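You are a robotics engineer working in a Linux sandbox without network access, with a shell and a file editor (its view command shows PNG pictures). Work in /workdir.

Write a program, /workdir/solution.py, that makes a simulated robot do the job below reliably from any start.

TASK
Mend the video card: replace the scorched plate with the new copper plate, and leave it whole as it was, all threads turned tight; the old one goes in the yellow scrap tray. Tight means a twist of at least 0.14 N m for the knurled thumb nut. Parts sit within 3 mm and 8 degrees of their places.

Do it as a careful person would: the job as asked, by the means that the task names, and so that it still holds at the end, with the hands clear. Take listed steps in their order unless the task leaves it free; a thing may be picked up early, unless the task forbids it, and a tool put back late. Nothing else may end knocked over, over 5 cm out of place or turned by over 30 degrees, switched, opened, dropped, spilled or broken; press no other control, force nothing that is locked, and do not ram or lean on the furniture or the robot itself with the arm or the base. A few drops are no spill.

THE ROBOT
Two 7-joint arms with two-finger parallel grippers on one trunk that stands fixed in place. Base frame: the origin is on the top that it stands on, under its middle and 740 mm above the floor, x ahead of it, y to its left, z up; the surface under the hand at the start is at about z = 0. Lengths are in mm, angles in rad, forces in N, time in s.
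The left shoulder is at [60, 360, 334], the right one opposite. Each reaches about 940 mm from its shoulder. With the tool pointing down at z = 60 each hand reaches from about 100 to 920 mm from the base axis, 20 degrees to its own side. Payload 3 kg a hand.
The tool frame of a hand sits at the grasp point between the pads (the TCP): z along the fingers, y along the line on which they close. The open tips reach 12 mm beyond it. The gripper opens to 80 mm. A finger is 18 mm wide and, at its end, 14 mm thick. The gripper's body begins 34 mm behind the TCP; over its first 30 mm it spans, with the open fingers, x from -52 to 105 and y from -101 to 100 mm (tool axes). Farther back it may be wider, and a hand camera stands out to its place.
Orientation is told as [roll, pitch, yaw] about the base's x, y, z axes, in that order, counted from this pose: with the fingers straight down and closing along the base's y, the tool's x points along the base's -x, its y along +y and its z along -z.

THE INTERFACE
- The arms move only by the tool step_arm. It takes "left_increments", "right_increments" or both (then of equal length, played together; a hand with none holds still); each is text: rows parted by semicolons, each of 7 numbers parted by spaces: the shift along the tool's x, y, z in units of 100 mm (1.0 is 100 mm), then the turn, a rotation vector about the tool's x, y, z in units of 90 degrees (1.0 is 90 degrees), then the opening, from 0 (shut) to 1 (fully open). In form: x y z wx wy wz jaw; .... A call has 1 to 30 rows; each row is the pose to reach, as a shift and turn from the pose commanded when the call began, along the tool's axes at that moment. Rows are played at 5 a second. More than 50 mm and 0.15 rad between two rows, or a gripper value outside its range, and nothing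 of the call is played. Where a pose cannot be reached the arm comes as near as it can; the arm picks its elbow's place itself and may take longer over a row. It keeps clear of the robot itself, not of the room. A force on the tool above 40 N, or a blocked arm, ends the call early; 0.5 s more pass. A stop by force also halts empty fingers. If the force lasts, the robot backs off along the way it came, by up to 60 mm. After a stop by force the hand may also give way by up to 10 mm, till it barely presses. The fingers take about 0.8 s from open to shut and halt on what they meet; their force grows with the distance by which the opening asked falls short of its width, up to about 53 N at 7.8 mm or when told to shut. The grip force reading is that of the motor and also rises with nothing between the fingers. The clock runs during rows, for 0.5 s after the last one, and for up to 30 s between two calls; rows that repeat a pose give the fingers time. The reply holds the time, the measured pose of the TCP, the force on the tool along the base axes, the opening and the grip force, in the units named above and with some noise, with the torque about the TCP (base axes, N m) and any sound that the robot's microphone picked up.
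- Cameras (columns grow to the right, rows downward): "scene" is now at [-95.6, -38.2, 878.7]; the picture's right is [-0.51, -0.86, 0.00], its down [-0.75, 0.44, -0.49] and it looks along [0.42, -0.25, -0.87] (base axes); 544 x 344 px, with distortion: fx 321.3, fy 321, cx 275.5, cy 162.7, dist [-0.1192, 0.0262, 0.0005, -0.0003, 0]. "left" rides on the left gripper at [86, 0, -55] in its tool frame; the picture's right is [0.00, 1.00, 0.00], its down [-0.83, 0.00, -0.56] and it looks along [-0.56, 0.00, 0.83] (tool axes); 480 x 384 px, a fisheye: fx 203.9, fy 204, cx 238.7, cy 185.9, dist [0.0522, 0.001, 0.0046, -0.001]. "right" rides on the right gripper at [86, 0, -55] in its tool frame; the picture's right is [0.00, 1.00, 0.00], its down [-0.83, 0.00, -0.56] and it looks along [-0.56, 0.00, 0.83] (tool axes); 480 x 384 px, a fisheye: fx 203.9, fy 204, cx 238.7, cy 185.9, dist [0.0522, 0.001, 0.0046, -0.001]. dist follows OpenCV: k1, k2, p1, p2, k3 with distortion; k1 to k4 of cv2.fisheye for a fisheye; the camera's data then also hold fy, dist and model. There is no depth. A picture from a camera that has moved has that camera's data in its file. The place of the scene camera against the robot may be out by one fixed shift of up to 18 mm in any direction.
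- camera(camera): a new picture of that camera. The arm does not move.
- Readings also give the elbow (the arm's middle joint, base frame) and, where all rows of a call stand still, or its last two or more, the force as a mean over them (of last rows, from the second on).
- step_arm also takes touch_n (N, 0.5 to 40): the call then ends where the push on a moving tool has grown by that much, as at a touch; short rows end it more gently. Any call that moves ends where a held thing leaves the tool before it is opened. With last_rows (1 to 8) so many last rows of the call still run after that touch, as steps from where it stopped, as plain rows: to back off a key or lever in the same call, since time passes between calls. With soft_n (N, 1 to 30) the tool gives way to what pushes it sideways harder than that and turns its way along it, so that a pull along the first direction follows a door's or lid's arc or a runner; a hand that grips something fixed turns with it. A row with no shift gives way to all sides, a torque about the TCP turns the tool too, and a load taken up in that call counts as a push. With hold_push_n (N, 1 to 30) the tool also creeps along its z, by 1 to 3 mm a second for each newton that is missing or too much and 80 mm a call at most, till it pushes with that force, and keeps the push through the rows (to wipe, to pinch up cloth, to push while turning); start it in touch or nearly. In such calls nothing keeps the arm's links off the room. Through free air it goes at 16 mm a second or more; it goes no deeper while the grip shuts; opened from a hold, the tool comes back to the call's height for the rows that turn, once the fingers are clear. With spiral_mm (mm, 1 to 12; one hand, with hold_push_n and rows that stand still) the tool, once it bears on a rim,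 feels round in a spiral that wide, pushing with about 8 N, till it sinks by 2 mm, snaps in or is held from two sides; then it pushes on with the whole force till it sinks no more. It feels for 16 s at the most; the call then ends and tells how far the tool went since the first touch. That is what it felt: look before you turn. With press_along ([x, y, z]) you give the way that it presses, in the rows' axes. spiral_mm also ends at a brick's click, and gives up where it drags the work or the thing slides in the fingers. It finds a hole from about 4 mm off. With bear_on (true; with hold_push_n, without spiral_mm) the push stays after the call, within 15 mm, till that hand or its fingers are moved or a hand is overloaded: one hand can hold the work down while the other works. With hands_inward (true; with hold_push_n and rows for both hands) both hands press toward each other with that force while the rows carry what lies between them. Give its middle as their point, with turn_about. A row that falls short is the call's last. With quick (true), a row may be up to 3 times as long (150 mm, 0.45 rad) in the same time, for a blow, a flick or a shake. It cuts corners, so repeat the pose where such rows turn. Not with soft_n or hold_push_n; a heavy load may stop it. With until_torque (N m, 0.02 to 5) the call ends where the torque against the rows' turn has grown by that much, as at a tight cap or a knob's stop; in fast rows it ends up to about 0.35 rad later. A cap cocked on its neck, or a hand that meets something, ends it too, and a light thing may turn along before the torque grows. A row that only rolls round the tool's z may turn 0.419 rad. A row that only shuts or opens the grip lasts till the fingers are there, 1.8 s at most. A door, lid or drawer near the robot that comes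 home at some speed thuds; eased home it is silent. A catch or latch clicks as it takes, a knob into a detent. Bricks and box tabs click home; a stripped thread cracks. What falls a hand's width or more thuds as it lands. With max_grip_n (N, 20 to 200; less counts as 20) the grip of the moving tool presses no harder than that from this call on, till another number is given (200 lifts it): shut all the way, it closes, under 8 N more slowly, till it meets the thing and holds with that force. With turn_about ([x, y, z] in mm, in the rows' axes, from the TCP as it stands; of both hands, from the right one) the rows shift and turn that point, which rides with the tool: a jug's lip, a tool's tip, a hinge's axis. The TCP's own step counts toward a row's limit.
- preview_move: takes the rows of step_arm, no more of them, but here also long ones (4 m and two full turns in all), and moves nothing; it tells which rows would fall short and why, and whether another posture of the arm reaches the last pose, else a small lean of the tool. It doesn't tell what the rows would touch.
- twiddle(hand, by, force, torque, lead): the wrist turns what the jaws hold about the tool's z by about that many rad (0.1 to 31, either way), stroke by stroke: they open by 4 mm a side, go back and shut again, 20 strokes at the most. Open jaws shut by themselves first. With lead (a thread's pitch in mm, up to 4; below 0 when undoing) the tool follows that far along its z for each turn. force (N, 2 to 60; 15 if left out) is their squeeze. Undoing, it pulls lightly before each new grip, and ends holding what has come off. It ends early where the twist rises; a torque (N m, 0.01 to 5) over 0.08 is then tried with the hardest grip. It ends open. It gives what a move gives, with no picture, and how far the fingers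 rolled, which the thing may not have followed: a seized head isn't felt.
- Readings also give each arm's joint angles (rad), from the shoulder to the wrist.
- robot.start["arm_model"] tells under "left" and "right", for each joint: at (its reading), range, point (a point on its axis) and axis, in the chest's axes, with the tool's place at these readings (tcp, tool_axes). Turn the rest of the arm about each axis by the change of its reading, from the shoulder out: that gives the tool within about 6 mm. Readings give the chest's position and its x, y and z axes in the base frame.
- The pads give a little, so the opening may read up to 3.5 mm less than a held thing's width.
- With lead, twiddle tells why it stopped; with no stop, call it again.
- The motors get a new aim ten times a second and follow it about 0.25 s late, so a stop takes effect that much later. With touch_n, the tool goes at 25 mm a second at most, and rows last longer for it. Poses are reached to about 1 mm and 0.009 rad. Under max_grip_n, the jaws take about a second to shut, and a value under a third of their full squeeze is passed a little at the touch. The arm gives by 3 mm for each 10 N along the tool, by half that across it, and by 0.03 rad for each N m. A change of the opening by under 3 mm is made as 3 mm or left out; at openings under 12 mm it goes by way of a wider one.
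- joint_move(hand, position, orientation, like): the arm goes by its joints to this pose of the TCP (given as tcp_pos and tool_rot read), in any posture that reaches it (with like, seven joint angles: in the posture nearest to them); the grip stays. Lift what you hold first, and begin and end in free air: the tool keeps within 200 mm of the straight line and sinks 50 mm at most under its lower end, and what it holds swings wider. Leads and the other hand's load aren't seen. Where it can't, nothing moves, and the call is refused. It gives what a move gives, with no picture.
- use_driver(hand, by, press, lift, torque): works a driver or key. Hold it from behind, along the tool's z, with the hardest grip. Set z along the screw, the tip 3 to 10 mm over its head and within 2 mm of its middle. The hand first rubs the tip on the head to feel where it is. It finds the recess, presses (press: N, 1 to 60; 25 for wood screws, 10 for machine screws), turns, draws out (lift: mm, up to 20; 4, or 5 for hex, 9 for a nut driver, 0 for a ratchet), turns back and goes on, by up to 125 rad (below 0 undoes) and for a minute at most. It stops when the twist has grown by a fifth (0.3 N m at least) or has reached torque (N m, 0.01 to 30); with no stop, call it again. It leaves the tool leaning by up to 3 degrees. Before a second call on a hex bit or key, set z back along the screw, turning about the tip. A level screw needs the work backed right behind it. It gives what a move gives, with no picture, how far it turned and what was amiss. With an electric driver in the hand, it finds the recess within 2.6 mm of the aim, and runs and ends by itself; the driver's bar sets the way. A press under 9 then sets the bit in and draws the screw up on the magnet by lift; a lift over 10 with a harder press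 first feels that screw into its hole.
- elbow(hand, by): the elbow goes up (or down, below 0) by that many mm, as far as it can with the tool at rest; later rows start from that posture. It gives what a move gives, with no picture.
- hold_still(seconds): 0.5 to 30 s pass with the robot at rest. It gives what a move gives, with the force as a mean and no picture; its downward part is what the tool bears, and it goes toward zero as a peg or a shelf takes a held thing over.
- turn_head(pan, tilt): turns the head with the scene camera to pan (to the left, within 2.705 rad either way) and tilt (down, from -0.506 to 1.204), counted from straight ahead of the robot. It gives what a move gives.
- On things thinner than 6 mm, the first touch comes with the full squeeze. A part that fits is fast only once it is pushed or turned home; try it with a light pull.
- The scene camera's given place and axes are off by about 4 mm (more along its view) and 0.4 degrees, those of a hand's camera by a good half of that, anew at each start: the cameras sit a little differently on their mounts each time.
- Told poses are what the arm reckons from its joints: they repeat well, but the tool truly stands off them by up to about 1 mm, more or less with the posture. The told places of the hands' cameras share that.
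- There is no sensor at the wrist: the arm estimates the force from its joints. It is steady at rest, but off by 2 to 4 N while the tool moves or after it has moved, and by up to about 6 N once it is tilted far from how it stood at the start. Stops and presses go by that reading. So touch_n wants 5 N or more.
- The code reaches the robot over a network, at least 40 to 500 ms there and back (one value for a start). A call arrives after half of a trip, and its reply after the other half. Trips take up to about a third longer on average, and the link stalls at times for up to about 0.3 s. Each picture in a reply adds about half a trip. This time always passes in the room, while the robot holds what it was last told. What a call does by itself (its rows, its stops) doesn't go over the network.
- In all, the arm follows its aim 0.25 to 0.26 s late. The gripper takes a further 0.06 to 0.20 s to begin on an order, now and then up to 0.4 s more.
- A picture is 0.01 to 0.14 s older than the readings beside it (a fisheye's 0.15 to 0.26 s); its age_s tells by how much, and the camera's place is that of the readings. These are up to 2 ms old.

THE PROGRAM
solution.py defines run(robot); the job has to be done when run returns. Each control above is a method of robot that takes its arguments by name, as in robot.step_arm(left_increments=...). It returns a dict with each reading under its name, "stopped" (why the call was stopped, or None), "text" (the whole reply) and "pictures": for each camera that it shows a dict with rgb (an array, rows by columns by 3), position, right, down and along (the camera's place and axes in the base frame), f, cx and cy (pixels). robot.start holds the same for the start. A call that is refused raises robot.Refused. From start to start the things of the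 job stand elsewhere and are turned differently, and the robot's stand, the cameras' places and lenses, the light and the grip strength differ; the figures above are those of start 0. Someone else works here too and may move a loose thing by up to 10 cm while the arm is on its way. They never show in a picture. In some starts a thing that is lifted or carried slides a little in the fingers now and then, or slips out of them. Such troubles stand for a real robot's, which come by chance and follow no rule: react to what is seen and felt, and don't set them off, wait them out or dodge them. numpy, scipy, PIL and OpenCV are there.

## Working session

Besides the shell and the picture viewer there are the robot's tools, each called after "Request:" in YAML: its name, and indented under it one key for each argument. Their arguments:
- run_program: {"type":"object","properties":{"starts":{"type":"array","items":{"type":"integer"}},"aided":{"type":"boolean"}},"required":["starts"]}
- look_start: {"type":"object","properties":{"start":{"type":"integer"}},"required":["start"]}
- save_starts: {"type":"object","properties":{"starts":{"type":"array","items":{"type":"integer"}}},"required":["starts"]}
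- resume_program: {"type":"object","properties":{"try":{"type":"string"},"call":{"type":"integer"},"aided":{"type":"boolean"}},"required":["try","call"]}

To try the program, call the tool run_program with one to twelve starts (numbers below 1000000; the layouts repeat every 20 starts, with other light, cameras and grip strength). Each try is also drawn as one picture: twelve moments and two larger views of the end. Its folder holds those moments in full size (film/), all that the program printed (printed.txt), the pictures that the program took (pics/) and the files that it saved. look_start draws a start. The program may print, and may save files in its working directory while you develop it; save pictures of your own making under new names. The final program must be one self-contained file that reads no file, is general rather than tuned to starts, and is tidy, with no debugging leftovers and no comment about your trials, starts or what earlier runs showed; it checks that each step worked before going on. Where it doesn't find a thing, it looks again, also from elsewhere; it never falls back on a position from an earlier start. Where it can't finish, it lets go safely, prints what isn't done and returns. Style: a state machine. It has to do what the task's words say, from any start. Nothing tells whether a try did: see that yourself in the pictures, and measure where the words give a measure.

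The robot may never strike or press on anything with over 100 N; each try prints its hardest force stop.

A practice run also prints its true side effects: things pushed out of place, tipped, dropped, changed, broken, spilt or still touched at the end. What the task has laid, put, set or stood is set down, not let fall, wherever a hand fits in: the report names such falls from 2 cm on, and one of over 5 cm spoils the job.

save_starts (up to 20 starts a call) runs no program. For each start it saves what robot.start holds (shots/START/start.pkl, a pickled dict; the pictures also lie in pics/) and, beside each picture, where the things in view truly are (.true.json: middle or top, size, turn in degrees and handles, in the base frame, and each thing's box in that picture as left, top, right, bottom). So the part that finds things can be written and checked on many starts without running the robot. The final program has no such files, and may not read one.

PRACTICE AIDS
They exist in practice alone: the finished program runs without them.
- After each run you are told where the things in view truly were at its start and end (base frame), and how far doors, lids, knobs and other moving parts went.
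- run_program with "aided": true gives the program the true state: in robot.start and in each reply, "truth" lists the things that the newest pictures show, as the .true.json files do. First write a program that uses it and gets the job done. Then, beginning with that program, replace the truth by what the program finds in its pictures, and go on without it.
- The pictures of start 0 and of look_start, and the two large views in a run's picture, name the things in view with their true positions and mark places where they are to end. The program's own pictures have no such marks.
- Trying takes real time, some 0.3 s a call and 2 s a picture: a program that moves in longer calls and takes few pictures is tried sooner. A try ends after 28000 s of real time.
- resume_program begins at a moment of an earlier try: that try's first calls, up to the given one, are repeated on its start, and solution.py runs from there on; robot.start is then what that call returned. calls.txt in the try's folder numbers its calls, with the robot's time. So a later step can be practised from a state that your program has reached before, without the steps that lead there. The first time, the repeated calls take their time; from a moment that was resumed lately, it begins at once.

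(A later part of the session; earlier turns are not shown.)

```bash
cd /workdir; cat src/55_things.py
```

```text
# ----------------------------------------------------------------------------- the things of the job

STUD_SPACING = 86.0
BOARD_TOP = 12.0
STUD_TOP = 65.5
SHROUD_TOP = 52.0
FAN_TOP = 48.0
SEAT_TOP = 20.0
NUT_TOP = 76.0
NUT_LOOSE_TOP = 81.0
NUT_AXIS_DEPTH = 9.75
HOLDER_TOP = 19.0
TRAY_FLOOR = 4.0
LEAFLET_WIDTH = 420.0
LEAFLET_LEAN = 0.47
CLEAR_FIT = 0.85
# (x, y, top, length, width) of the card's base, lugs, board, edge connector, pocket and clamps.
CARD_PIECES = ((0, 0, 5, 226, 92), (0, 0, 9, 268, 24), (0, 0, 12, 202, 70), (-23, -38, 12, 88, 8), (0, 0, 17, 46, 46),
               (70, 38, 16, 18, 15), (70, -38, 16, 18, 15), (-70, 38, 16, 18, 15))


def shroud_walls():
    rim = rectangle(160, 58, 4)
    sides, ends = rim[rim[:, 2] == 0], rim[(rim[:, 2] != 0) & (np.abs(rim[:, 1]) > 11)]
    fans = [wall(circle(x, 22.6, 32, -1), 0, np.nan) for x in (-33, 33)]
    return np.vstack([wall(sides, 0, -10.5), wall(ends, 0, np.nan), *fans])


def sink_walls():
    """Its two eyes and their necks, the fins next to the fans, its sides, and the fans' hubs and screws."""
    ring, neck, block = circle(86, 8, 24), rectangle(158, 13.6, 2), rectangle(125.8, 58, 4)
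    fin = block[block[:, 2] > 0] * (1, 1, -1, 1)
    screws = [circle(33 + x, 1.9, 4) + (0, y, 0, 0) for x in (-21.6, 21.6) for y in (-21.6, 21.6)]
    eye = np.vstack([ring[ring[:, 0] > 82], circle(86, 3.1, 12, -1), neck[(neck[:, 0] > 73) & (neck[:, 2] == 0)]])
    end = np.vstack([wall(eye, -25, -25), wall(fin, -12, -12), wall(np.vstack([circle(33, 8.1, 12), *screws]), 0, 0)])
    return np.vstack([end, end * (-1, 1, -1, 1, 1, 1), wall(block[block[:, 2] == 0][::3], -8, -28)])


def lying_nut_outline(eye):
    """The rims, the hole and the flanks of a nut with its axis along x, as far as it doesn't hide them itself."""
    eye = eye + (0, 0, NUT_AXIS_DEPTH)
    towards, distance = math.atan2(eye[2], eye[1]), math.hypot(eye[1], eye[2])
    rows = []
    for x, radius, count in ((9, 9.9, 24), (-9, 9.9, 24), (-15, 6.6, 16), (9, 2.6, 8), (-15, 2.6, 8)):
        edge_on = abs(eye[0] - x) < 0.3 * distance
        rows += [(x, radius, angle, np.sign(x)) for angle in np.arange(count) * 2 * math.pi / count
                 if not edge_on or radius * math.cos(angle) > 3]
    for radius, xs in ((9.9, range(-8, 9, 2)), (6.6, (-14, -12.5, -11))):
        rows += [(x, radius, side * math.acos(min(1.0, radius / distance)), 0) for x in xs for side in (-1, 1)]
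    x, radius, angle, end = np.array(rows).T
    cos, sin = np.cos(angle + towards), np.sin(angle + towards)
    points = np.stack([x, radius * cos, radius * sin], -1)
    rays = points + np.linspace(1, 28, 14)[:, None, None] * (eye - points) / norm(eye - points, axis=-1, keepdims=True)
    girth = 9.6 * (np.abs(rays[..., 0]) < 8.8) + 6.3 * (np.abs(rays[..., 0] + 11.8) < 3)
    seen = (norm(rays[..., 1:], axis=-1) >= girth).all(0)
    normals, tangents = np.stack([end, cos, sin], -1), np.stack([end == 0, -sin * end, cos * end], -1)
    return points[seen] - (0, 0, NUT_AXIS_DEPTH), normals[seen], tangents[seen]


def grip_pose(yaw, depth, along, pitch):
    """The tool in a part's frame, with its camera's side raised by pitch and its tips so deep under the top."""
    tip = 12 * math.cos(pitch) + 9 * abs(math.sin(pitch))
    return level(0, 0, 0, yaw) @ level(along, 0, tip - depth) @ FINGERS_DOWN @ pose(turn=(0, pitch, 0))


@dataclasses.dataclass(eq=False)
class Kind:
    """A kind of thing, how it looks and how it is gripped. A thing's pose is that of the middle of its top."""

    size: tuple
    period: float  # the turn that leaves it the same, 0 if any does
    face: tuple  # the size of its top
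    colour: object
    outline: object  # a function of the eye, or rows of walls
    channels: tuple  # images in which its outline may show
    patches: tuple = ()  # (x, length, width) of what has its colour, if not the whole top
    pieces: tuple = None  # as a box has them
    tries: int = 2  # of fitting the outline, from guesses a little apart
    sure: float = 0.45  # the least share of the outline that must show
    blur: float = 0.0  # what one view can't tell of its place
    lean: float = 0.75  # how far it may lean while it is carried
    opening: float = 80.0
    holds: tuple = ()  # (cost, depth, shift along it, pitch) of its grips
    spares: tuple = ()  # (frame, width, holds) of grips that will only do to lay it aside

    def __post_init__(self):
        yaws = sorted({*self.same_looks().round(6), round(math.pi, 6)})
        self.grips = [(cost, grip_pose(yaw, *hold)) for cost, *hold in self.holds for yaw in yaws]
        self.spare_grips, self.spare_widths = [], {}
        for (frame, width, holds), yaw in itertools.product(self.spares, yaws):
            for cost, *hold in holds:
                grip = frame @ grip_pose(yaw, *hold)
                self.spare_grips.append((cost, grip))
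                self.spare_widths[id(grip)] = width
        if not callable(self.outline):
            self.outline = walls_outline(self.outline, self.face)
        self.patches = self.patches or ((0, *self.face),)
        self.is_long = self.size[0] > 2 * self.size[1]
        self.depth = max((hold[1] for hold in self.holds), default=0.0)
        spans = (np.linspace(-side, side, 2 + side // 20) / 2 for side in self.size[:2])
        self.underside = grid(*spans, -self.size[2]).reshape(-1, 3)
        self.body = np.vstack([self.underside * (1, 1, share) for share in (0, 0.5, 1)])

    def width_in(self, grip):
        return self.spare_widths.get(id(grip), self.size[1])

    def same_looks(self):
        return np.arange(0, 2 * math.pi - 0.01, self.period or math.pi / 6)

    def fit(self, views, guess, spread=LYING_FLAT, frame=None):
        """The pose near a guess that fits the views, and how sure it is that this thing lies there."""
        spread = tuple(spread[:5]) + (spread[5] if self.period else 1e-5,)
        axes, chance, best = guess if frame is None else frame, np.random.default_rng(0), (guess, 0.0)
        face = np.array([grid(*(np.linspace(-side, side, 8) / 2 for side in size)) + (x, 0, 0) for x, *size in self.patches])
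        for attempt, channel in zip(range(self.tries), itertools.cycle(self.channels)):
            nudge = chance.normal(0, np.minimum(spread, (3, 3, 4, 0.03, 0.03, 0.04))) * (attempt >= len(self.channels))
            start = axes @ pose(nudge[:3], nudge[3:]) @ inv(axes) @ guess
            place, quality, _ = fit_outline(views, self, channel, start, spread, 7.0, frame)
            if frame is None:
                quality *= min(1.0, float(mean_of(colour_at(views, self.colour, carry(place, face)), least=8)) / 0.45)
            if quality > best[1] + 0.03:
                best = place, quality
            if quality > CLEAR_FIT:
                break
        return best

    def fit_held(self, view, guess):
        """The same for a thing between the pads, where it can do little but sink and, if it is long, tip.

        From straight above its sinking doesn't show.
        """
        ray = guess[:3, 3] - view.eye
        spread = (1.2, 1, 0.1 + 10 * (1 - ray[2] ** 2 / (ray @ ray)), 0.005, 0.3 if self.is_long else 0.005, 0.01)
        return self.fit([view], guess, spread, level(*view.tool[:3, 3], yaw_of(view.tool)))

    def guesses(self, views, near, z, reach, count=4):
        """Poses at a height round a point where the thing's colour shows in about its shape."""
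        step = max(2.0, self.face[1] / 12)
        offsets = np.arange(-reach - self.face[0], reach + self.face[0], step)
        points = grid(near[0] + offsets, near[1] + offsets, z)
        seen = mean_of(colour_at(views, self.colour, points), 0).astype(np.float32)
        half = math.ceil(0.75 * self.face[0] / step) + 3
        patch = grid(*[np.arange(-half, half + 1) * step] * 2)
        yaws, scores = np.arange(0, max(self.period, 0.1), 0.13), []
        for yaw in yaws:
            turned = carry(level(0, 0, 0, -yaw), patch)[..., :2]
            beyond = np.min([(np.abs(turned - (x, 0)) - np.array(size) / 2).max(-1) for x, *size in self.patches], 0)
            inside, round_it = beyond < 0, (beyond > step) & (beyond < 4 * step)
            scores.append(cv2.filter2D(seen, -1, (inside / inside.sum() - round_it / round_it.sum()).astype(np.float32)))
        score = np.max(scores, 0) * (norm(points[..., :2] - near[:2], axis=-1) < reach)
        for _ in range(count):
            cell = np.unravel_index(score.argmax(), score.shape)
            if score[cell] < 0.12:
                return
            yaw = yaws[np.argmax([layer[cell] for layer in scores])]
            for turn in np.arange(8) * math.pi / 4 if self.period > math.pi else (0,):
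                yield level(*points[cell], yaw + turn)
            score[norm(points - points[cell], axis=-1) < 0.7 * self.face[0]] = 0

    def find(self, views, near, z, reach, spread=LYING_FLAT):
        """The pose of the thing within reach of a point, or None."""
        fits = [self.fit(views, guess, spread) for guess in self.guesses(views, near, z, reach)]
        place, quality = max(fits, key=lambda fit: fit[1], default=(None, 0.0))
        return place if quality > self.sure else None


NUT_WALLS = np.vstack([wall(circle(0, 9.9, 24), 0, 0), wall(circle(0, 2.6, 8, -1), 0, 0)])
PLATE_WALLS = np.vstack([wall(rectangle(40, 40, 3), 0, 0), wall(rectangle(40, 40, 3), np.nan, -6)])
PLATE_HOLDS = ((0, 4.5, 0, 0.0), (5, 4.5, 0, 0.2), (10, 4.5, 0, 0.4), (14, 4.5, 0, 0.5), (17, 4.5, 0, 0.58),
               (19, 4.5, 0, 0.65), (21, 4.5, 0, 0.72), (18, 3, 8, 0.3), (18, 3, -8, -0.3), (20, 3, 8, 0.45),
               (22, 3, 8, 0.58), (24, 3, 12, 0.52), (25, 3, 12, 0.62), (22, 3, -10, 0.0), (22, 3, 10, 0.0))
SHROUD = Kind((188, 58, 29), math.pi, (160, 58), red, shroud_walls(), (redness,),
              pieces=((0, 0, 0, 160, 58, 29), (0, 0, 0, 188, 16, 29)),
              holds=((0, 11, 0, 0.0), (6, 11, 15, 0.0), (8, 11, 0, 0.15), (9, 11, 25, 0.15), (12, 11, 38, 0.2),
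                     (16, 11, 52, 0.25), (18, 11, 52, 0.4), (10, 7, 0, 0.0), (22, 11, 68, 0.2)),
              spares=((np.eye(4), 16, ((28, 11, 91, 0.0), (30, 11, 92.5, 0.2))),))
SINK = Kind((188, 58, 28), math.pi, (118, 52), deep_blue, sink_walls(), (any_colour, whiteness),
            patches=((-33, 11, 11), (33, 11, 11)), tries=24, sure=0.55, lean=0.35,
            pieces=((0, 0, 0, 118, 52, 8), (0, 0, -8, 126, 58, 20), (0, 0, -25, 188, 16, 3)),
            holds=((0, 24, 0, 0.15), (3, 24, 12, 0.2), (7, 24, 24, 0.25), (13, 24, 36, 0.3), (16, 24, 42, 0.2),
                   (19, 24, 48, 0.2), (24, 24, 53, 0.2), (9, 20, 0, 0.1), (14, 15, 0, 0.0), (24, 15, 22, 0.1)))
NUT = Kind((20, 20, 24), 0, (17, 17), pale, NUT_WALLS, (whiteness, any_colour), tries=12, sure=0.6, blur=2.5,
           opening=38.0, holds=((0, 20, 0, 0.0), (5, 20, 0, -0.12), (9, 20, 0, 0.25), (13, 10, 0, 0.0)))
# A lying nut's pose is that of the top of its knob. A slanting grip lets the hand stand it up on its stud.
LYING_NUT = Kind((30, 20, 19), 2 * math.pi, (18, 12), pale, lying_nut_outline, (any_colour, whiteness),
                 pieces=((-3, 0, 0, 24, 20, 19),), sure=0.55, lean=1.9, opening=38.0,
                 holds=((0, 17, 2.5, 0.72), (2, 17, 2.5, 0.62), (6, 17, -1.5, -0.42), (10, 17, 1, 0.3), (14, 17, 0, 0.0),
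                        (7, 13, 2.5, 0.72), (12, 13, -1.5, -0.42), (16, 12, 0, 0.0)),
                 spares=[(level(-3 * math.sin(turn), 0, 0, turn), width, ((cost, 16, 0, 0.0), (cost + 6, 12, 0, 0.0)))
                         for turn, width, cost in zip(np.arange(1, 8) * math.pi / 8, (26, 29, 29, 24, 29, 29, 26),
                                                      (24, 30, 26, 18, 26, 30, 24))])
KNOB_IN_NUT = pose((0, 0, -9), (0, -math.pi / 2, 0)) @ level(0, 0, NUT_AXIS_DEPTH)
NEW_PLATE = Kind((40, 40, 6), math.pi / 2, (40, 40), copper, PLATE_WALLS, (any_colour, warmth), tries=8,
                 opening=51.0, holds=PLATE_HOLDS)
OLD_PLATE = Kind((40, 40, 6), math.pi / 2, (40, 40), brown, wall(rectangle(40, 40, 3), 0, np.nan), (warmth, darkness),
                 blur=2.0, opening=51.0, holds=PLATE_HOLDS)
TRAY = Kind((104, 104, 24), math.pi / 2, (104, 104), yellow, wall(rectangle(104, 104, 8), 0, -24), (yellowness,),
            pieces=((0, 0, -20, 104, 104, 4), (50, 0, 0, 4, 104, 24), (-50, 0, 0, 4, 104, 24),
                    (0, 50, 0, 104, 4, 24), (0, -50, 0, 104, 4, 24)))


class Part:
    """A loose thing: where it is, where it was at first, and how far it has been dealt with."""

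    def __init__(self, name, kind, room):
        self.name, self.kind, self.room = name, kind, room
        self.place = self.home = None
        self.fitted = self.tight = False

    def put(self, place):
        self.place = place
        self.room.low[self.name] = Box(place, self.kind.size, self.kind.pieces)

    def begin_at(self, place):
        self.home = place
        self.put(place)

    def is_at(self, place, within):
        return norm(self.place[:3, 3] - place[:3, 3]) < within

    def is_parked(self):
        return self.place[2, 3] < self.kind.size[2] + 4


def red_patches(view):
    """Where a view shows large red patches on a blue ground, the likeliest first."""
    count, labels = cv2.connectedComponents(cv2.dilate(red(view).astype(np.uint8), np.ones((3, 3))))
    found = []
    for label in range(1, count):
        pixels = np.argwhere(labels == label)[:, ::-1]
        middle = view.on_plane(pixels.mean(0), SHROUD_TOP)
        if len(pixels) > 25 and norm(middle[:2]) < 900:
            ground = mean_of(colour_at([view], blue, middle * (1, 1, 0) + grid(*[np.linspace(-130, 130, 14)] * 2)))
            found.append((len(pixels) * (float(ground) + 0.02), middle))
    return [middle for _, middle in sorted(found, key=lambda item: -item[0])]


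def find_leaflet(views, card):
    """The pose of the middle of the leaflet's lower edge, with y pointing behind it, or None.

    Seen from the front it is a pale band of known width with the coloured table before and beside it.
    """
    step, half = 5.0, LEAFLET_WIDTH / 2
    offsets = np.arange(-600, 600, step)
    x, y = np.moveaxis(grid(np.arange(-56, 57) * step, np.arange(-8, 9) * step)[..., :2], -1, 0)
    band = (np.abs(x) < half) & (y > 0) & (y < 30)
    before = (np.abs(x) < half) & (y < 0) & (y > -30)
    beside = (np.abs(x) > half + 12) & (np.abs(y - 5) < 20)
    ground = grid(offsets, offsets)
    seen = mean_of(colour_at(views, paper, carry(card, ground)), 0).astype(np.float32)
    best, best_score = None, 0.45
    for yaw in np.arange(-0.7, 0.7, 0.02):
        cells = (carry(level(0, 0, 0, yaw), ground)[..., :2] - offsets[0]) / step
        turned = cv2.remap(seen, cells.astype(np.float32), None, cv2.INTER_LINEAR)
        inside, *outside = (cv2.filter2D(turned, -1, (part / part.sum()).astype(np.float32))
                            for part in (band, before, beside & (x < 0), beside & (x > 0)))
        score = inside - outside[0] - 0.25 * (outside[1] + outside[2])
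        score *= (np.abs(ground[..., 0]) < 250) & (np.abs(ground[..., 1] - 210) < 160)
        cell = np.unravel_index(score.argmax(), score.shape)
        if score[cell] > best_score:
            best, best_score = card @ level(0, 0, 0, yaw) @ level(*ground[cell]), score[cell]
    return best


def leaflet_solids(edge):
    face = edge @ pose(turn=(-LEAFLET_LEAN, 0, 0)) @ level(0, 10, 300)
    return [Box(face, (LEAFLET_WIDTH + 30, 20, 300)), Box(edge @ level(0, 170, 268), (LEAFLET_WIDTH + 30, 70, 268))]


def holder_solid(views, plate):
    """The copper plate lies on one of two posts on a pink board."""
    far_half = grid(np.linspace(0, 65, 8), np.linspace(-28, 28, 7), -8)
    ways = [at_height(plate, 13) @ level(0, 0, 0, yaw) @ level(39, 0) for yaw in NEW_PLATE.same_looks()]
    holder = max(ways, key=lambda way: mean_of(colour_at(views, pink, carry(way, far_half))))
    return Box(holder, (150, 70, 13), ((0, 0, -8, 150, 70, 5), (-39, 0, 0, 24, 24, 13), (39, 0, 0, 24, 24, 13)))


def card_solids(card):
    pieces = [(x, y, top - 18, length, width, top) for x, y, top, length, width in CARD_PIECES]
    solids = {'board': Box(card @ level(0, 0, 18), (262, 86, 18), pieces),
              'bracket': Box(card @ level(-101, 0, 28), (4, 76, 28))}
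    for end in (-1, 1):
        solids[f'stud {end}'] = Box(card @ level(end * STUD_SPACING, 0, STUD_TOP), (4, 4, STUD_TOP))
    return solids
```

```bash
cd /workdir; cat src/60_handling.py
```

```text
# ----------------------------------------------------------------------------- looking round and handling parts

OVERVIEW_HEIGHT = 325.0
HAND_UNDERSIDE = np.vstack([grid((-30, 0, 30), np.linspace(-100, 100, 9), -34).reshape(-1, 3),
                            grid((-9, 9), (-40, -20, 20, 40), 12).reshape(-1, 3), [(87, 0, -41), (105, 0, -41)]])
DETOURS = [(0, 0), (4, 60), (4, -60), (8, 130), (8, -130)]
FIRM_HOLD = 2.5
RIM_DEPTH = 3.5
FINGER_ROOM = 2.4
STEEPEST_TOOL = 1.3
NUT_LIFT = 15.0
THREAD_PITCH = 0.7
FLAT_ANGLE = math.pi / 4
TURNING_GAP = 32.0
TURNINGS = [(0, 5, 0.0), (1, 4, 0.0), (3, 3, 0.0), (7, 2, 0.0), (10, 2, 0.2), (10, 2, -0.2),
            (17, 1, 0.0), (19, 1, 0.25), (19, 1, -0.25)]  # (cost, flats in a stroke, pitch)


def underside_with(part, grip):
    """The lowest points of the hand and of the part that it holds, in the tool's frame."""
    return np.vstack([HAND_UNDERSIDE, carry(inv(grip), part.kind.underside)])


def squared(held, grip):
    """How a part sits once the pads have shut on it: they leave it only its shift and turn in their plane."""
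    off = held @ grip
    return pose(off[:3, 3] * (1, 0, 1), turn_of(off) * (0, 1, 0)) @ inv(grip)


class Handling:
    """The working arm's skills: to look round, and to pick up, carry, set down, insert and turn parts."""

    def __init__(self, arm, room):
        self.arm, self.room = arm, room
        self.carried = None
        self.held, self.width, self.least_width = np.eye(4), 0.0, 0.0
        self.misses = []
        self.pocket = np.eye(4)
        self.chance = np.random.default_rng(0)
        self.variety = 0.0

    def varied(self, options):
        """Options by their cost, which after a trouble is shaken a little so that the next try differs."""
        return cheapest_first((cost + self.variety * self.chance.random(), *rest) for cost, *rest in options)

    def look_round(self, centre, height):
        """Views of a point from above it, or as near as the arm gets, with the hand turned four ways."""
        arm, options = self.arm, []
        yaw, offsets = yaw_of(arm.tool @ FINGERS_DOWN), (0, -40, 40, -90, 90, -150, 150)
        for x, y, turn, lift in itertools.product(offsets, offsets, (0, -1, 1), (0, 50)):
            tool = level(centre[0] + x, centre[1] + y, height + lift, yaw + turn) @ FINGERS_DOWN
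            options.append((math.hypot(x, y) * 25 / height + abs(turn) + lift / 5, [tool], None))
        arm.get_ready(self.varied(options), wanted=3)
        arm.set_jaw(80)
        views, stand = [arm.look()], arm.joints
        for turn in (1, 2, 3, -1, -2, -3):
            posture = stand + np.eye(7)[6] * turn * 1.35 * np.sign(stand[6] + 0.8)
            if len(views) < 4 and self.room.slack(arm.hand, posture, travelling=True) > 0 and arm.travel(posture):
                arm.set_jaw(80)
                views.append(arm.look())
        return views

    def is_at_pocket(self, tool):
        return gap(self.pocket, tool)[0] < 22

    def clears_rim(self, tool):
        """The plate's pocket has notches for the fingers only in the middle of two sides; elsewhere they stay above its rim."""
        local = inv(self.pocket) @ tool
        tips = carry(local, [(-9, 0, 12), (9, 0, 12)])
        return not self.is_at_pocket(tool) or abs(local[1, 1]) > 0.9 or tips[:, 2].min() > -RIM_DEPTH

    def may_end_at(self, tool):
        return self.clears_rim(tool) and tilt_of(tool) < STEEPEST_TOOL

    def opening_for(self, part, place, grip):
        """The widest opening that leaves the fingers room round a part, and how much room that is."""
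        width = part.kind.width_in(grip)
        openings = (part.kind.opening + width - part.kind.size[1], width + 10, width + 6)
        rooms = [min(self.room.finger_room(self.arm.hand, place @ grip, opening, part.name), (opening - width) / 2, 4)
                 for opening in openings]
        best = np.argmax(np.round(rooms, 1))
        return openings[best], rooms[best]

    def taking_cost(self, part, place, grip):
        """What speaks against taking a part there with a grip; inf if it can't be done. Troubles make it bolder."""
        hand, tool = self.arm.hand, place @ grip
        if not self.clears_rim(tool) or self.room.hand_slack([tool])[0] <= 0:
            return math.inf
        want = max(0.0, FINGER_ROOM - self.opening_for(part, place, grip)[1])
        misses = sum(np.less(gap(tool, missed), (4, 0.1)).all() for missed in self.misses)
        if misses > 2 or want > FINGER_ROOM + min(1.0, self.variety / 8):
            return math.inf
        return 8 * want + 14 * misses if self.room.can_reach(hand, way_up(hand, tool)[::-1]) else math.inf

    def choices(self, part, grips, targets, start=None):
        """Grips and targets that the hand has room for, as (cost, want of room, grip, target, first and last pose)."""
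        for grip_cost, grip in grips:
            first = part.place @ grip if start is None else start
            grip_cost += self.taking_cost(part, part.place, grip) if start is None else 0.0
            if grip_cost == math.inf:
                continue
            lasts = [target @ grip for _, target in targets]
            for (target_cost, target), last, slack in zip(targets, lasts, self.room.hand_slack(lasts)):
                want = max(0.0, AMPLE_SLACK - slack)
                if slack > (0 if start is None else -4) and self.may_end_at(last):
                    yield grip_cost + target_cost + want + 3 * gap(first, last)[1], want, grip, target, first, last

    def skims(self, part, grips, targets, start=None):
        """The ways to bring a part low over the table, from where it lies or from a tool's pose that holds it."""
        room, hand = self.room, self.arm.hand
        choices = [(cost + detour_cost, detour, *rest) for cost, *rest in self.choices(part, grips, targets, start)
                   for detour_cost, detour in DETOURS]
        for cost, detour, want, grip, target, first, last in self.varied(choices)[:2500]:
            chord = last[:2, 3] - first[:2, 3]
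            aside = np.array([-chord[1], chord[0]]) * detour / max(norm(chord), 60)
            way = room.skim([first, shifted(blend(first, last, 0.5), *aside), last], underside_with(part, grip))
            if room.tall_slack(carry_each(way, carry(inv(grip), part.kind.body)), -2.0).min() > 0:
                lead_in = way_up(hand, first)[::-1] if start is None else [first]
                yield cost - want, lead_in + way + way_up(hand, last), (grip, target, way)

    def way_down(self, part, grip, tool):
        """Poses from the height of travel down to a tool's; near the table they keep a held part straight."""
        above = self.room.skim([tool], underside_with(part, grip))[0]
        rise = TRAVEL_HEIGHT - above[2, 3]
        return [raised(self.arm.hand, above, rise * share) for share in (1, 0.6, 0.3) if rise > 0] + [above, tool]

    def can_come_down(self, part, grip, tool):
        with self.room.carrying(part.kind, grip):
            return self.room.can_reach(self.arm.hand, self.way_down(part, grip, tool))

    def grips_for(self, part, targets):
        """The grips with which a part can come down on one of the targets."""
        return [grip for _, grip in part.kind.grips
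                if any(self.may_end_at(target @ grip) and self.can_come_down(part, grip, target @ grip)
                       for _, target in targets)]

    def lifts(self, part, grips, targets):
        """The ways to lift a part high, with grips that can come down on a target from there."""
        usable = []
        for cost, _, grip, target, first, last in self.varied(self.choices(part, grips, targets))[:600]:
            if not any(grip is known for known in usable) and self.can_come_down(part, grip, last):
                usable.append(grip)
                lead_in = way_up(self.arm.hand, first)[:0:-1]
                yield cost, lead_in + self.way_down(part, grip, first)[::-1], (grip, target, None)

    def confirm(self, part, within=7.0):
        """Looks whether a part lies where it is thought to, and notes its exact place."""
        place, quality = part.kind.fit([self.arm.look()], part.place)
        distance, angle = gap(place, part.place)
        if quality < part.kind.sure or distance > within or angle > 0.15:
            raise Trouble(f'the {part.name} is not where it was')
        if distance > part.kind.blur:
            part.place = place

    def straddle(self, part, grip):
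        """From above a part, brings the open fingers round it. A first touch may be just a swing of the reading."""
        arm, kind = self.arm, part.kind
        arm.hover(part.place @ grip, kind.depth + 22, jaw=kind.opening / 80, rest=2)
        self.confirm(part)
        target, self.width = part.place @ grip, kind.width_in(grip)
        self.least_width = min(self.width, kind.size[1]) - 5
        opening = self.opening_for(part, part.place, grip)[0]
        arm.hover(target, kind.depth + 10, jaw=opening / 80, rest=3 * (opening != kind.opening))
        if not any(arm.hover(target, 0, speed=20, rest=1, touch_n=7) for _ in range(2)):
            self.misses.append(target)
            raise Trouble(f'the fingers met something at the {part.name}')
        arm.settle(target, close=0.5)

    def holds(self):
        return self.least_width < self.arm.width < self.width + 0.8

    def shut_on(self, part):
        """Shuts the fingers on a part; where they meet the pocket's rim, they try a little higher."""
        arm, opening = self.arm, self.arm.width
        for _ in range(4):
            if arm.shut():
                if not self.is_at_pocket(arm.tool) or arm.width < self.width - 0.1:
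                    break
            arm.set_jaw(opening)
            arm.move(shifted(arm.aim, z=0.6), rest=2)
        if not self.holds():
            self.misses.append(arm.aim)
            arm.set_jaw(opening)
            raise Trouble(f'the fingers missed the {part.name}')

    def fetch(self, part, targets, spare=False):
        """Picks a part up with a grip that lets it be brought to one of the targets; gives how far it slid."""
        arm, grips = self.arm, part.kind.grips + part.kind.spare_grips * spare
        self.room.low.pop(part.name, None)
        try:
            try:
                grip = arm.get_ready(self.skims(part, grips, targets))[0]
            except NoWay:
                grip = arm.get_ready(self.lifts(part, grips, targets))[0]
            self.straddle(part, grip)
            self.shut_on(part)
        finally:
            part.put(part.place)
        return self.lift(part, grip)

    def lift(self, part, grip):
        """Lifts a part that the fingers have shut on clear of what is round it; gives how far it slid."""
        arm, start = self.arm, self.arm.aim
        self.held = squared(inv(arm.tool) @ part.place, grip)
        self.carried, part.fitted = part, False
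        del self.room.low[part.name]
        arm.move(*self.room.skim([start], underside_with(part, grip)), speed=25, rest=1, touch_n=14,
                 max_grip_n=FULL_GRIP)
        if arm.stopped and self.holds():
            arm.lower(arm.aim[2, 3] - start[2, 3] + 1)
            self.release()
            raise Trouble(f'the {part.name} does not come away')
        self.check_hold()
        return self.slide()

    def check_hold(self):
        part = self.carried
        part.place = self.arm.tool @ self.held
        if not self.holds():
            self.carried = None
            raise Trouble(f'the {part.name} slipped out of the fingers')

    def slide(self):
        """Looks at the held part and notes how it sits; gives how far it has slid, inf where that doesn't show."""
        kind = self.carried.kind
        place, quality = kind.fit_held(self.arm.look(), self.arm.tool @ self.held)
        held = squared(inv(self.arm.tool) @ place, inv(self.held))
        slid = norm(carry(held, kind.underside) - carry(self.held, kind.underside), axis=-1).max()
        if quality < kind.sure or gap(held, self.held)[0] > kind.depth:
            return math.inf
        if slid > FIRM_HOLD:
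            self.held = held
        return slid

    def bring(self, targets):
        """Carries the held part to above one of the targets, and gives that."""
        arm, part, grip = self.arm, self.carried, inv(self.held)
        try:
            _, target, way = arm.way_on(self.skims(part, [(0, grip)], targets, arm.aim))
        except NoWay:
            arm.rise()
            self.check_hold()
            ways = ((cost, self.way_down(part, grip, target @ grip) + way_up(arm.hand, target @ grip), target)
                    for cost, target in targets if self.may_end_at(target @ grip))
            try:
                with self.room.carrying(part.kind, grip):
                    target = arm.get_ready(self.varied(ways))
            finally:
                self.check_hold()
            way = self.room.skim([target @ grip], underside_with(part, grip))
        arrived = arm.move(*way, speed=110, rest=2)
        self.check_hold()
        if not arrived:
            raise Trouble(f'the {self.carried.name} was held up on its way')
        return target

    def height_over(self, target):
        return (self.arm.tool @ self.held)[2, 3] - target[2, 3]

    def set_down(self, target):
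        """Lowers the held part till it stands on something, and lets go."""
        arm = self.arm
        touched = arm.lower(max(1.0, self.height_over(target) - 10), 6, speed=25) or arm.lower(25, 6, speed=12)
        self.check_hold()
        if not touched or self.height_over(target) > 11:
            self.room.low[f'blocked {len(self.room.low)}'] = Box(target, self.carried.kind.size)
            raise Trouble(f'the {self.carried.name} did not come to stand')
        self.release()

    def open_fingers(self):
        """Opens the fingers clear of whatever may be between them."""
        if self.arm.jaw * 80 < self.width + 5:
            self.arm.set_jaw(max(self.arm.width, self.width) + 8)

    def release(self):
        arm, part = self.arm, self.carried
        part.put(arm.tool @ self.held)
        self.carried = None
        arm.set_jaw(part.kind.opening)
        arm.rise(speed=70, rest=2)

    def insert(self, target, entry, play):
        """Lowers the held part into a seat that begins so high above its target; tells whether it is home."""
        arm, kind = self.arm, self.carried.kind
        ready = shifted(target, z=entry + 4) @ inv(self.held)
        arm.move(shifted(ready, z=4), ready, speed=40, rest=1, touch_n=7)
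        arm.settle(ready, lever=kind.size[0] / 2)
        if not arm.lower(min(entry + 8, 12), speed=8) and entry > 4:
            arm.lower(entry - 4, speed=15)
        self.check_hold()
        if self.height_over(target) > play:
            arm.feel_round(3)
            self.check_hold()
        return self.height_over(target) <= play

    def take_up_turning(self, nut, way):
        """Brings the open fingers round a nut with as much room to turn as can be had; gives the grip and the stroke."""
        options = []
        for (cost, flats, pitch), yaw in itertools.product(TURNINGS, np.linspace(0, 2 * math.pi, 48, endpoint=False)):
            grip, stroke = grip_pose(yaw, NUT.depth, 0, pitch), way * flats * FLAT_ANGLE
            tool = nut.place @ grip
            turning = [tool] + rolled(tool, stroke)
            want = max(0.0, AMPLE_SLACK - self.room.hand_slack(turning).min())
            turning = turning[:-1:2] + turning[-1:]
            path = way_up(self.arm.hand, tool)[:0:-1] + turning + turning[-2::-1]
            way_off = turning[1:] + way_up(self.arm.hand, shifted(turning[-1], z=NUT_LIFT)) if way < 0 else []
            options.append((cost + want, path + way_off, (grip, stroke)))
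        grip, stroke = self.arm.get_ready(self.varied(options))
        self.straddle(nut, grip)
        return grip, stroke

    def rolled_from(self, start, stroke):
        """How far the tool stands from the start of a stroke, clockwise."""
        return wrap(yaw_of(start) - yaw_of(self.arm.aim) - stroke / 2) + stroke / 2

    def turn(self, nut, start, stroke, squeeze):
        """Shuts the fingers on a nut and turns it as far as its thread leads.

        Gives the start of the next stroke, moved to where the nut has drawn the hand, and whether this one was whole.
        """
        arm, top = self.arm, nut.place[2, 3]
        rise = np.clip(top - stroke * THREAD_PITCH / (2 * math.pi), NUT_TOP, NUT_LOOSE_TOP) - top
        tools = [start] + rolled(start, stroke, rise)
        if squeeze == FULL_GRIP:
            arm.play([(start, 0.0)], max_grip_n=SOFT_GRIP)
        whole = arm.play([(tool, 0.0) for tool in tools + tools[-1:]], max_grip_n=squeeze)
        if whole and not self.holds():
            raise Trouble(f'the fingers missed the {nut.name}')
        rise *= np.clip(self.rolled_from(start, stroke) / stroke, 0, 1)
        nut.put(shifted(nut.place, z=rise))
        return shifted(start, *np.clip(0.4 * (arm.tool - start)[:2, 3], -0.6, 0.6), rise), whole

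    def wind_back(self, start, stroke):
        """Opens the fingers and rolls back to the start of a stroke."""
        for _ in range(3):
            tools = [self.arm.aim] + rolled(start, self.rolled_from(start, stroke))[::-1] + [start]
            if self.arm.play([(tool, TURNING_GAP / 80) for tool in tools]):
                return
        raise Trouble('the hand was held up at the nut')
```

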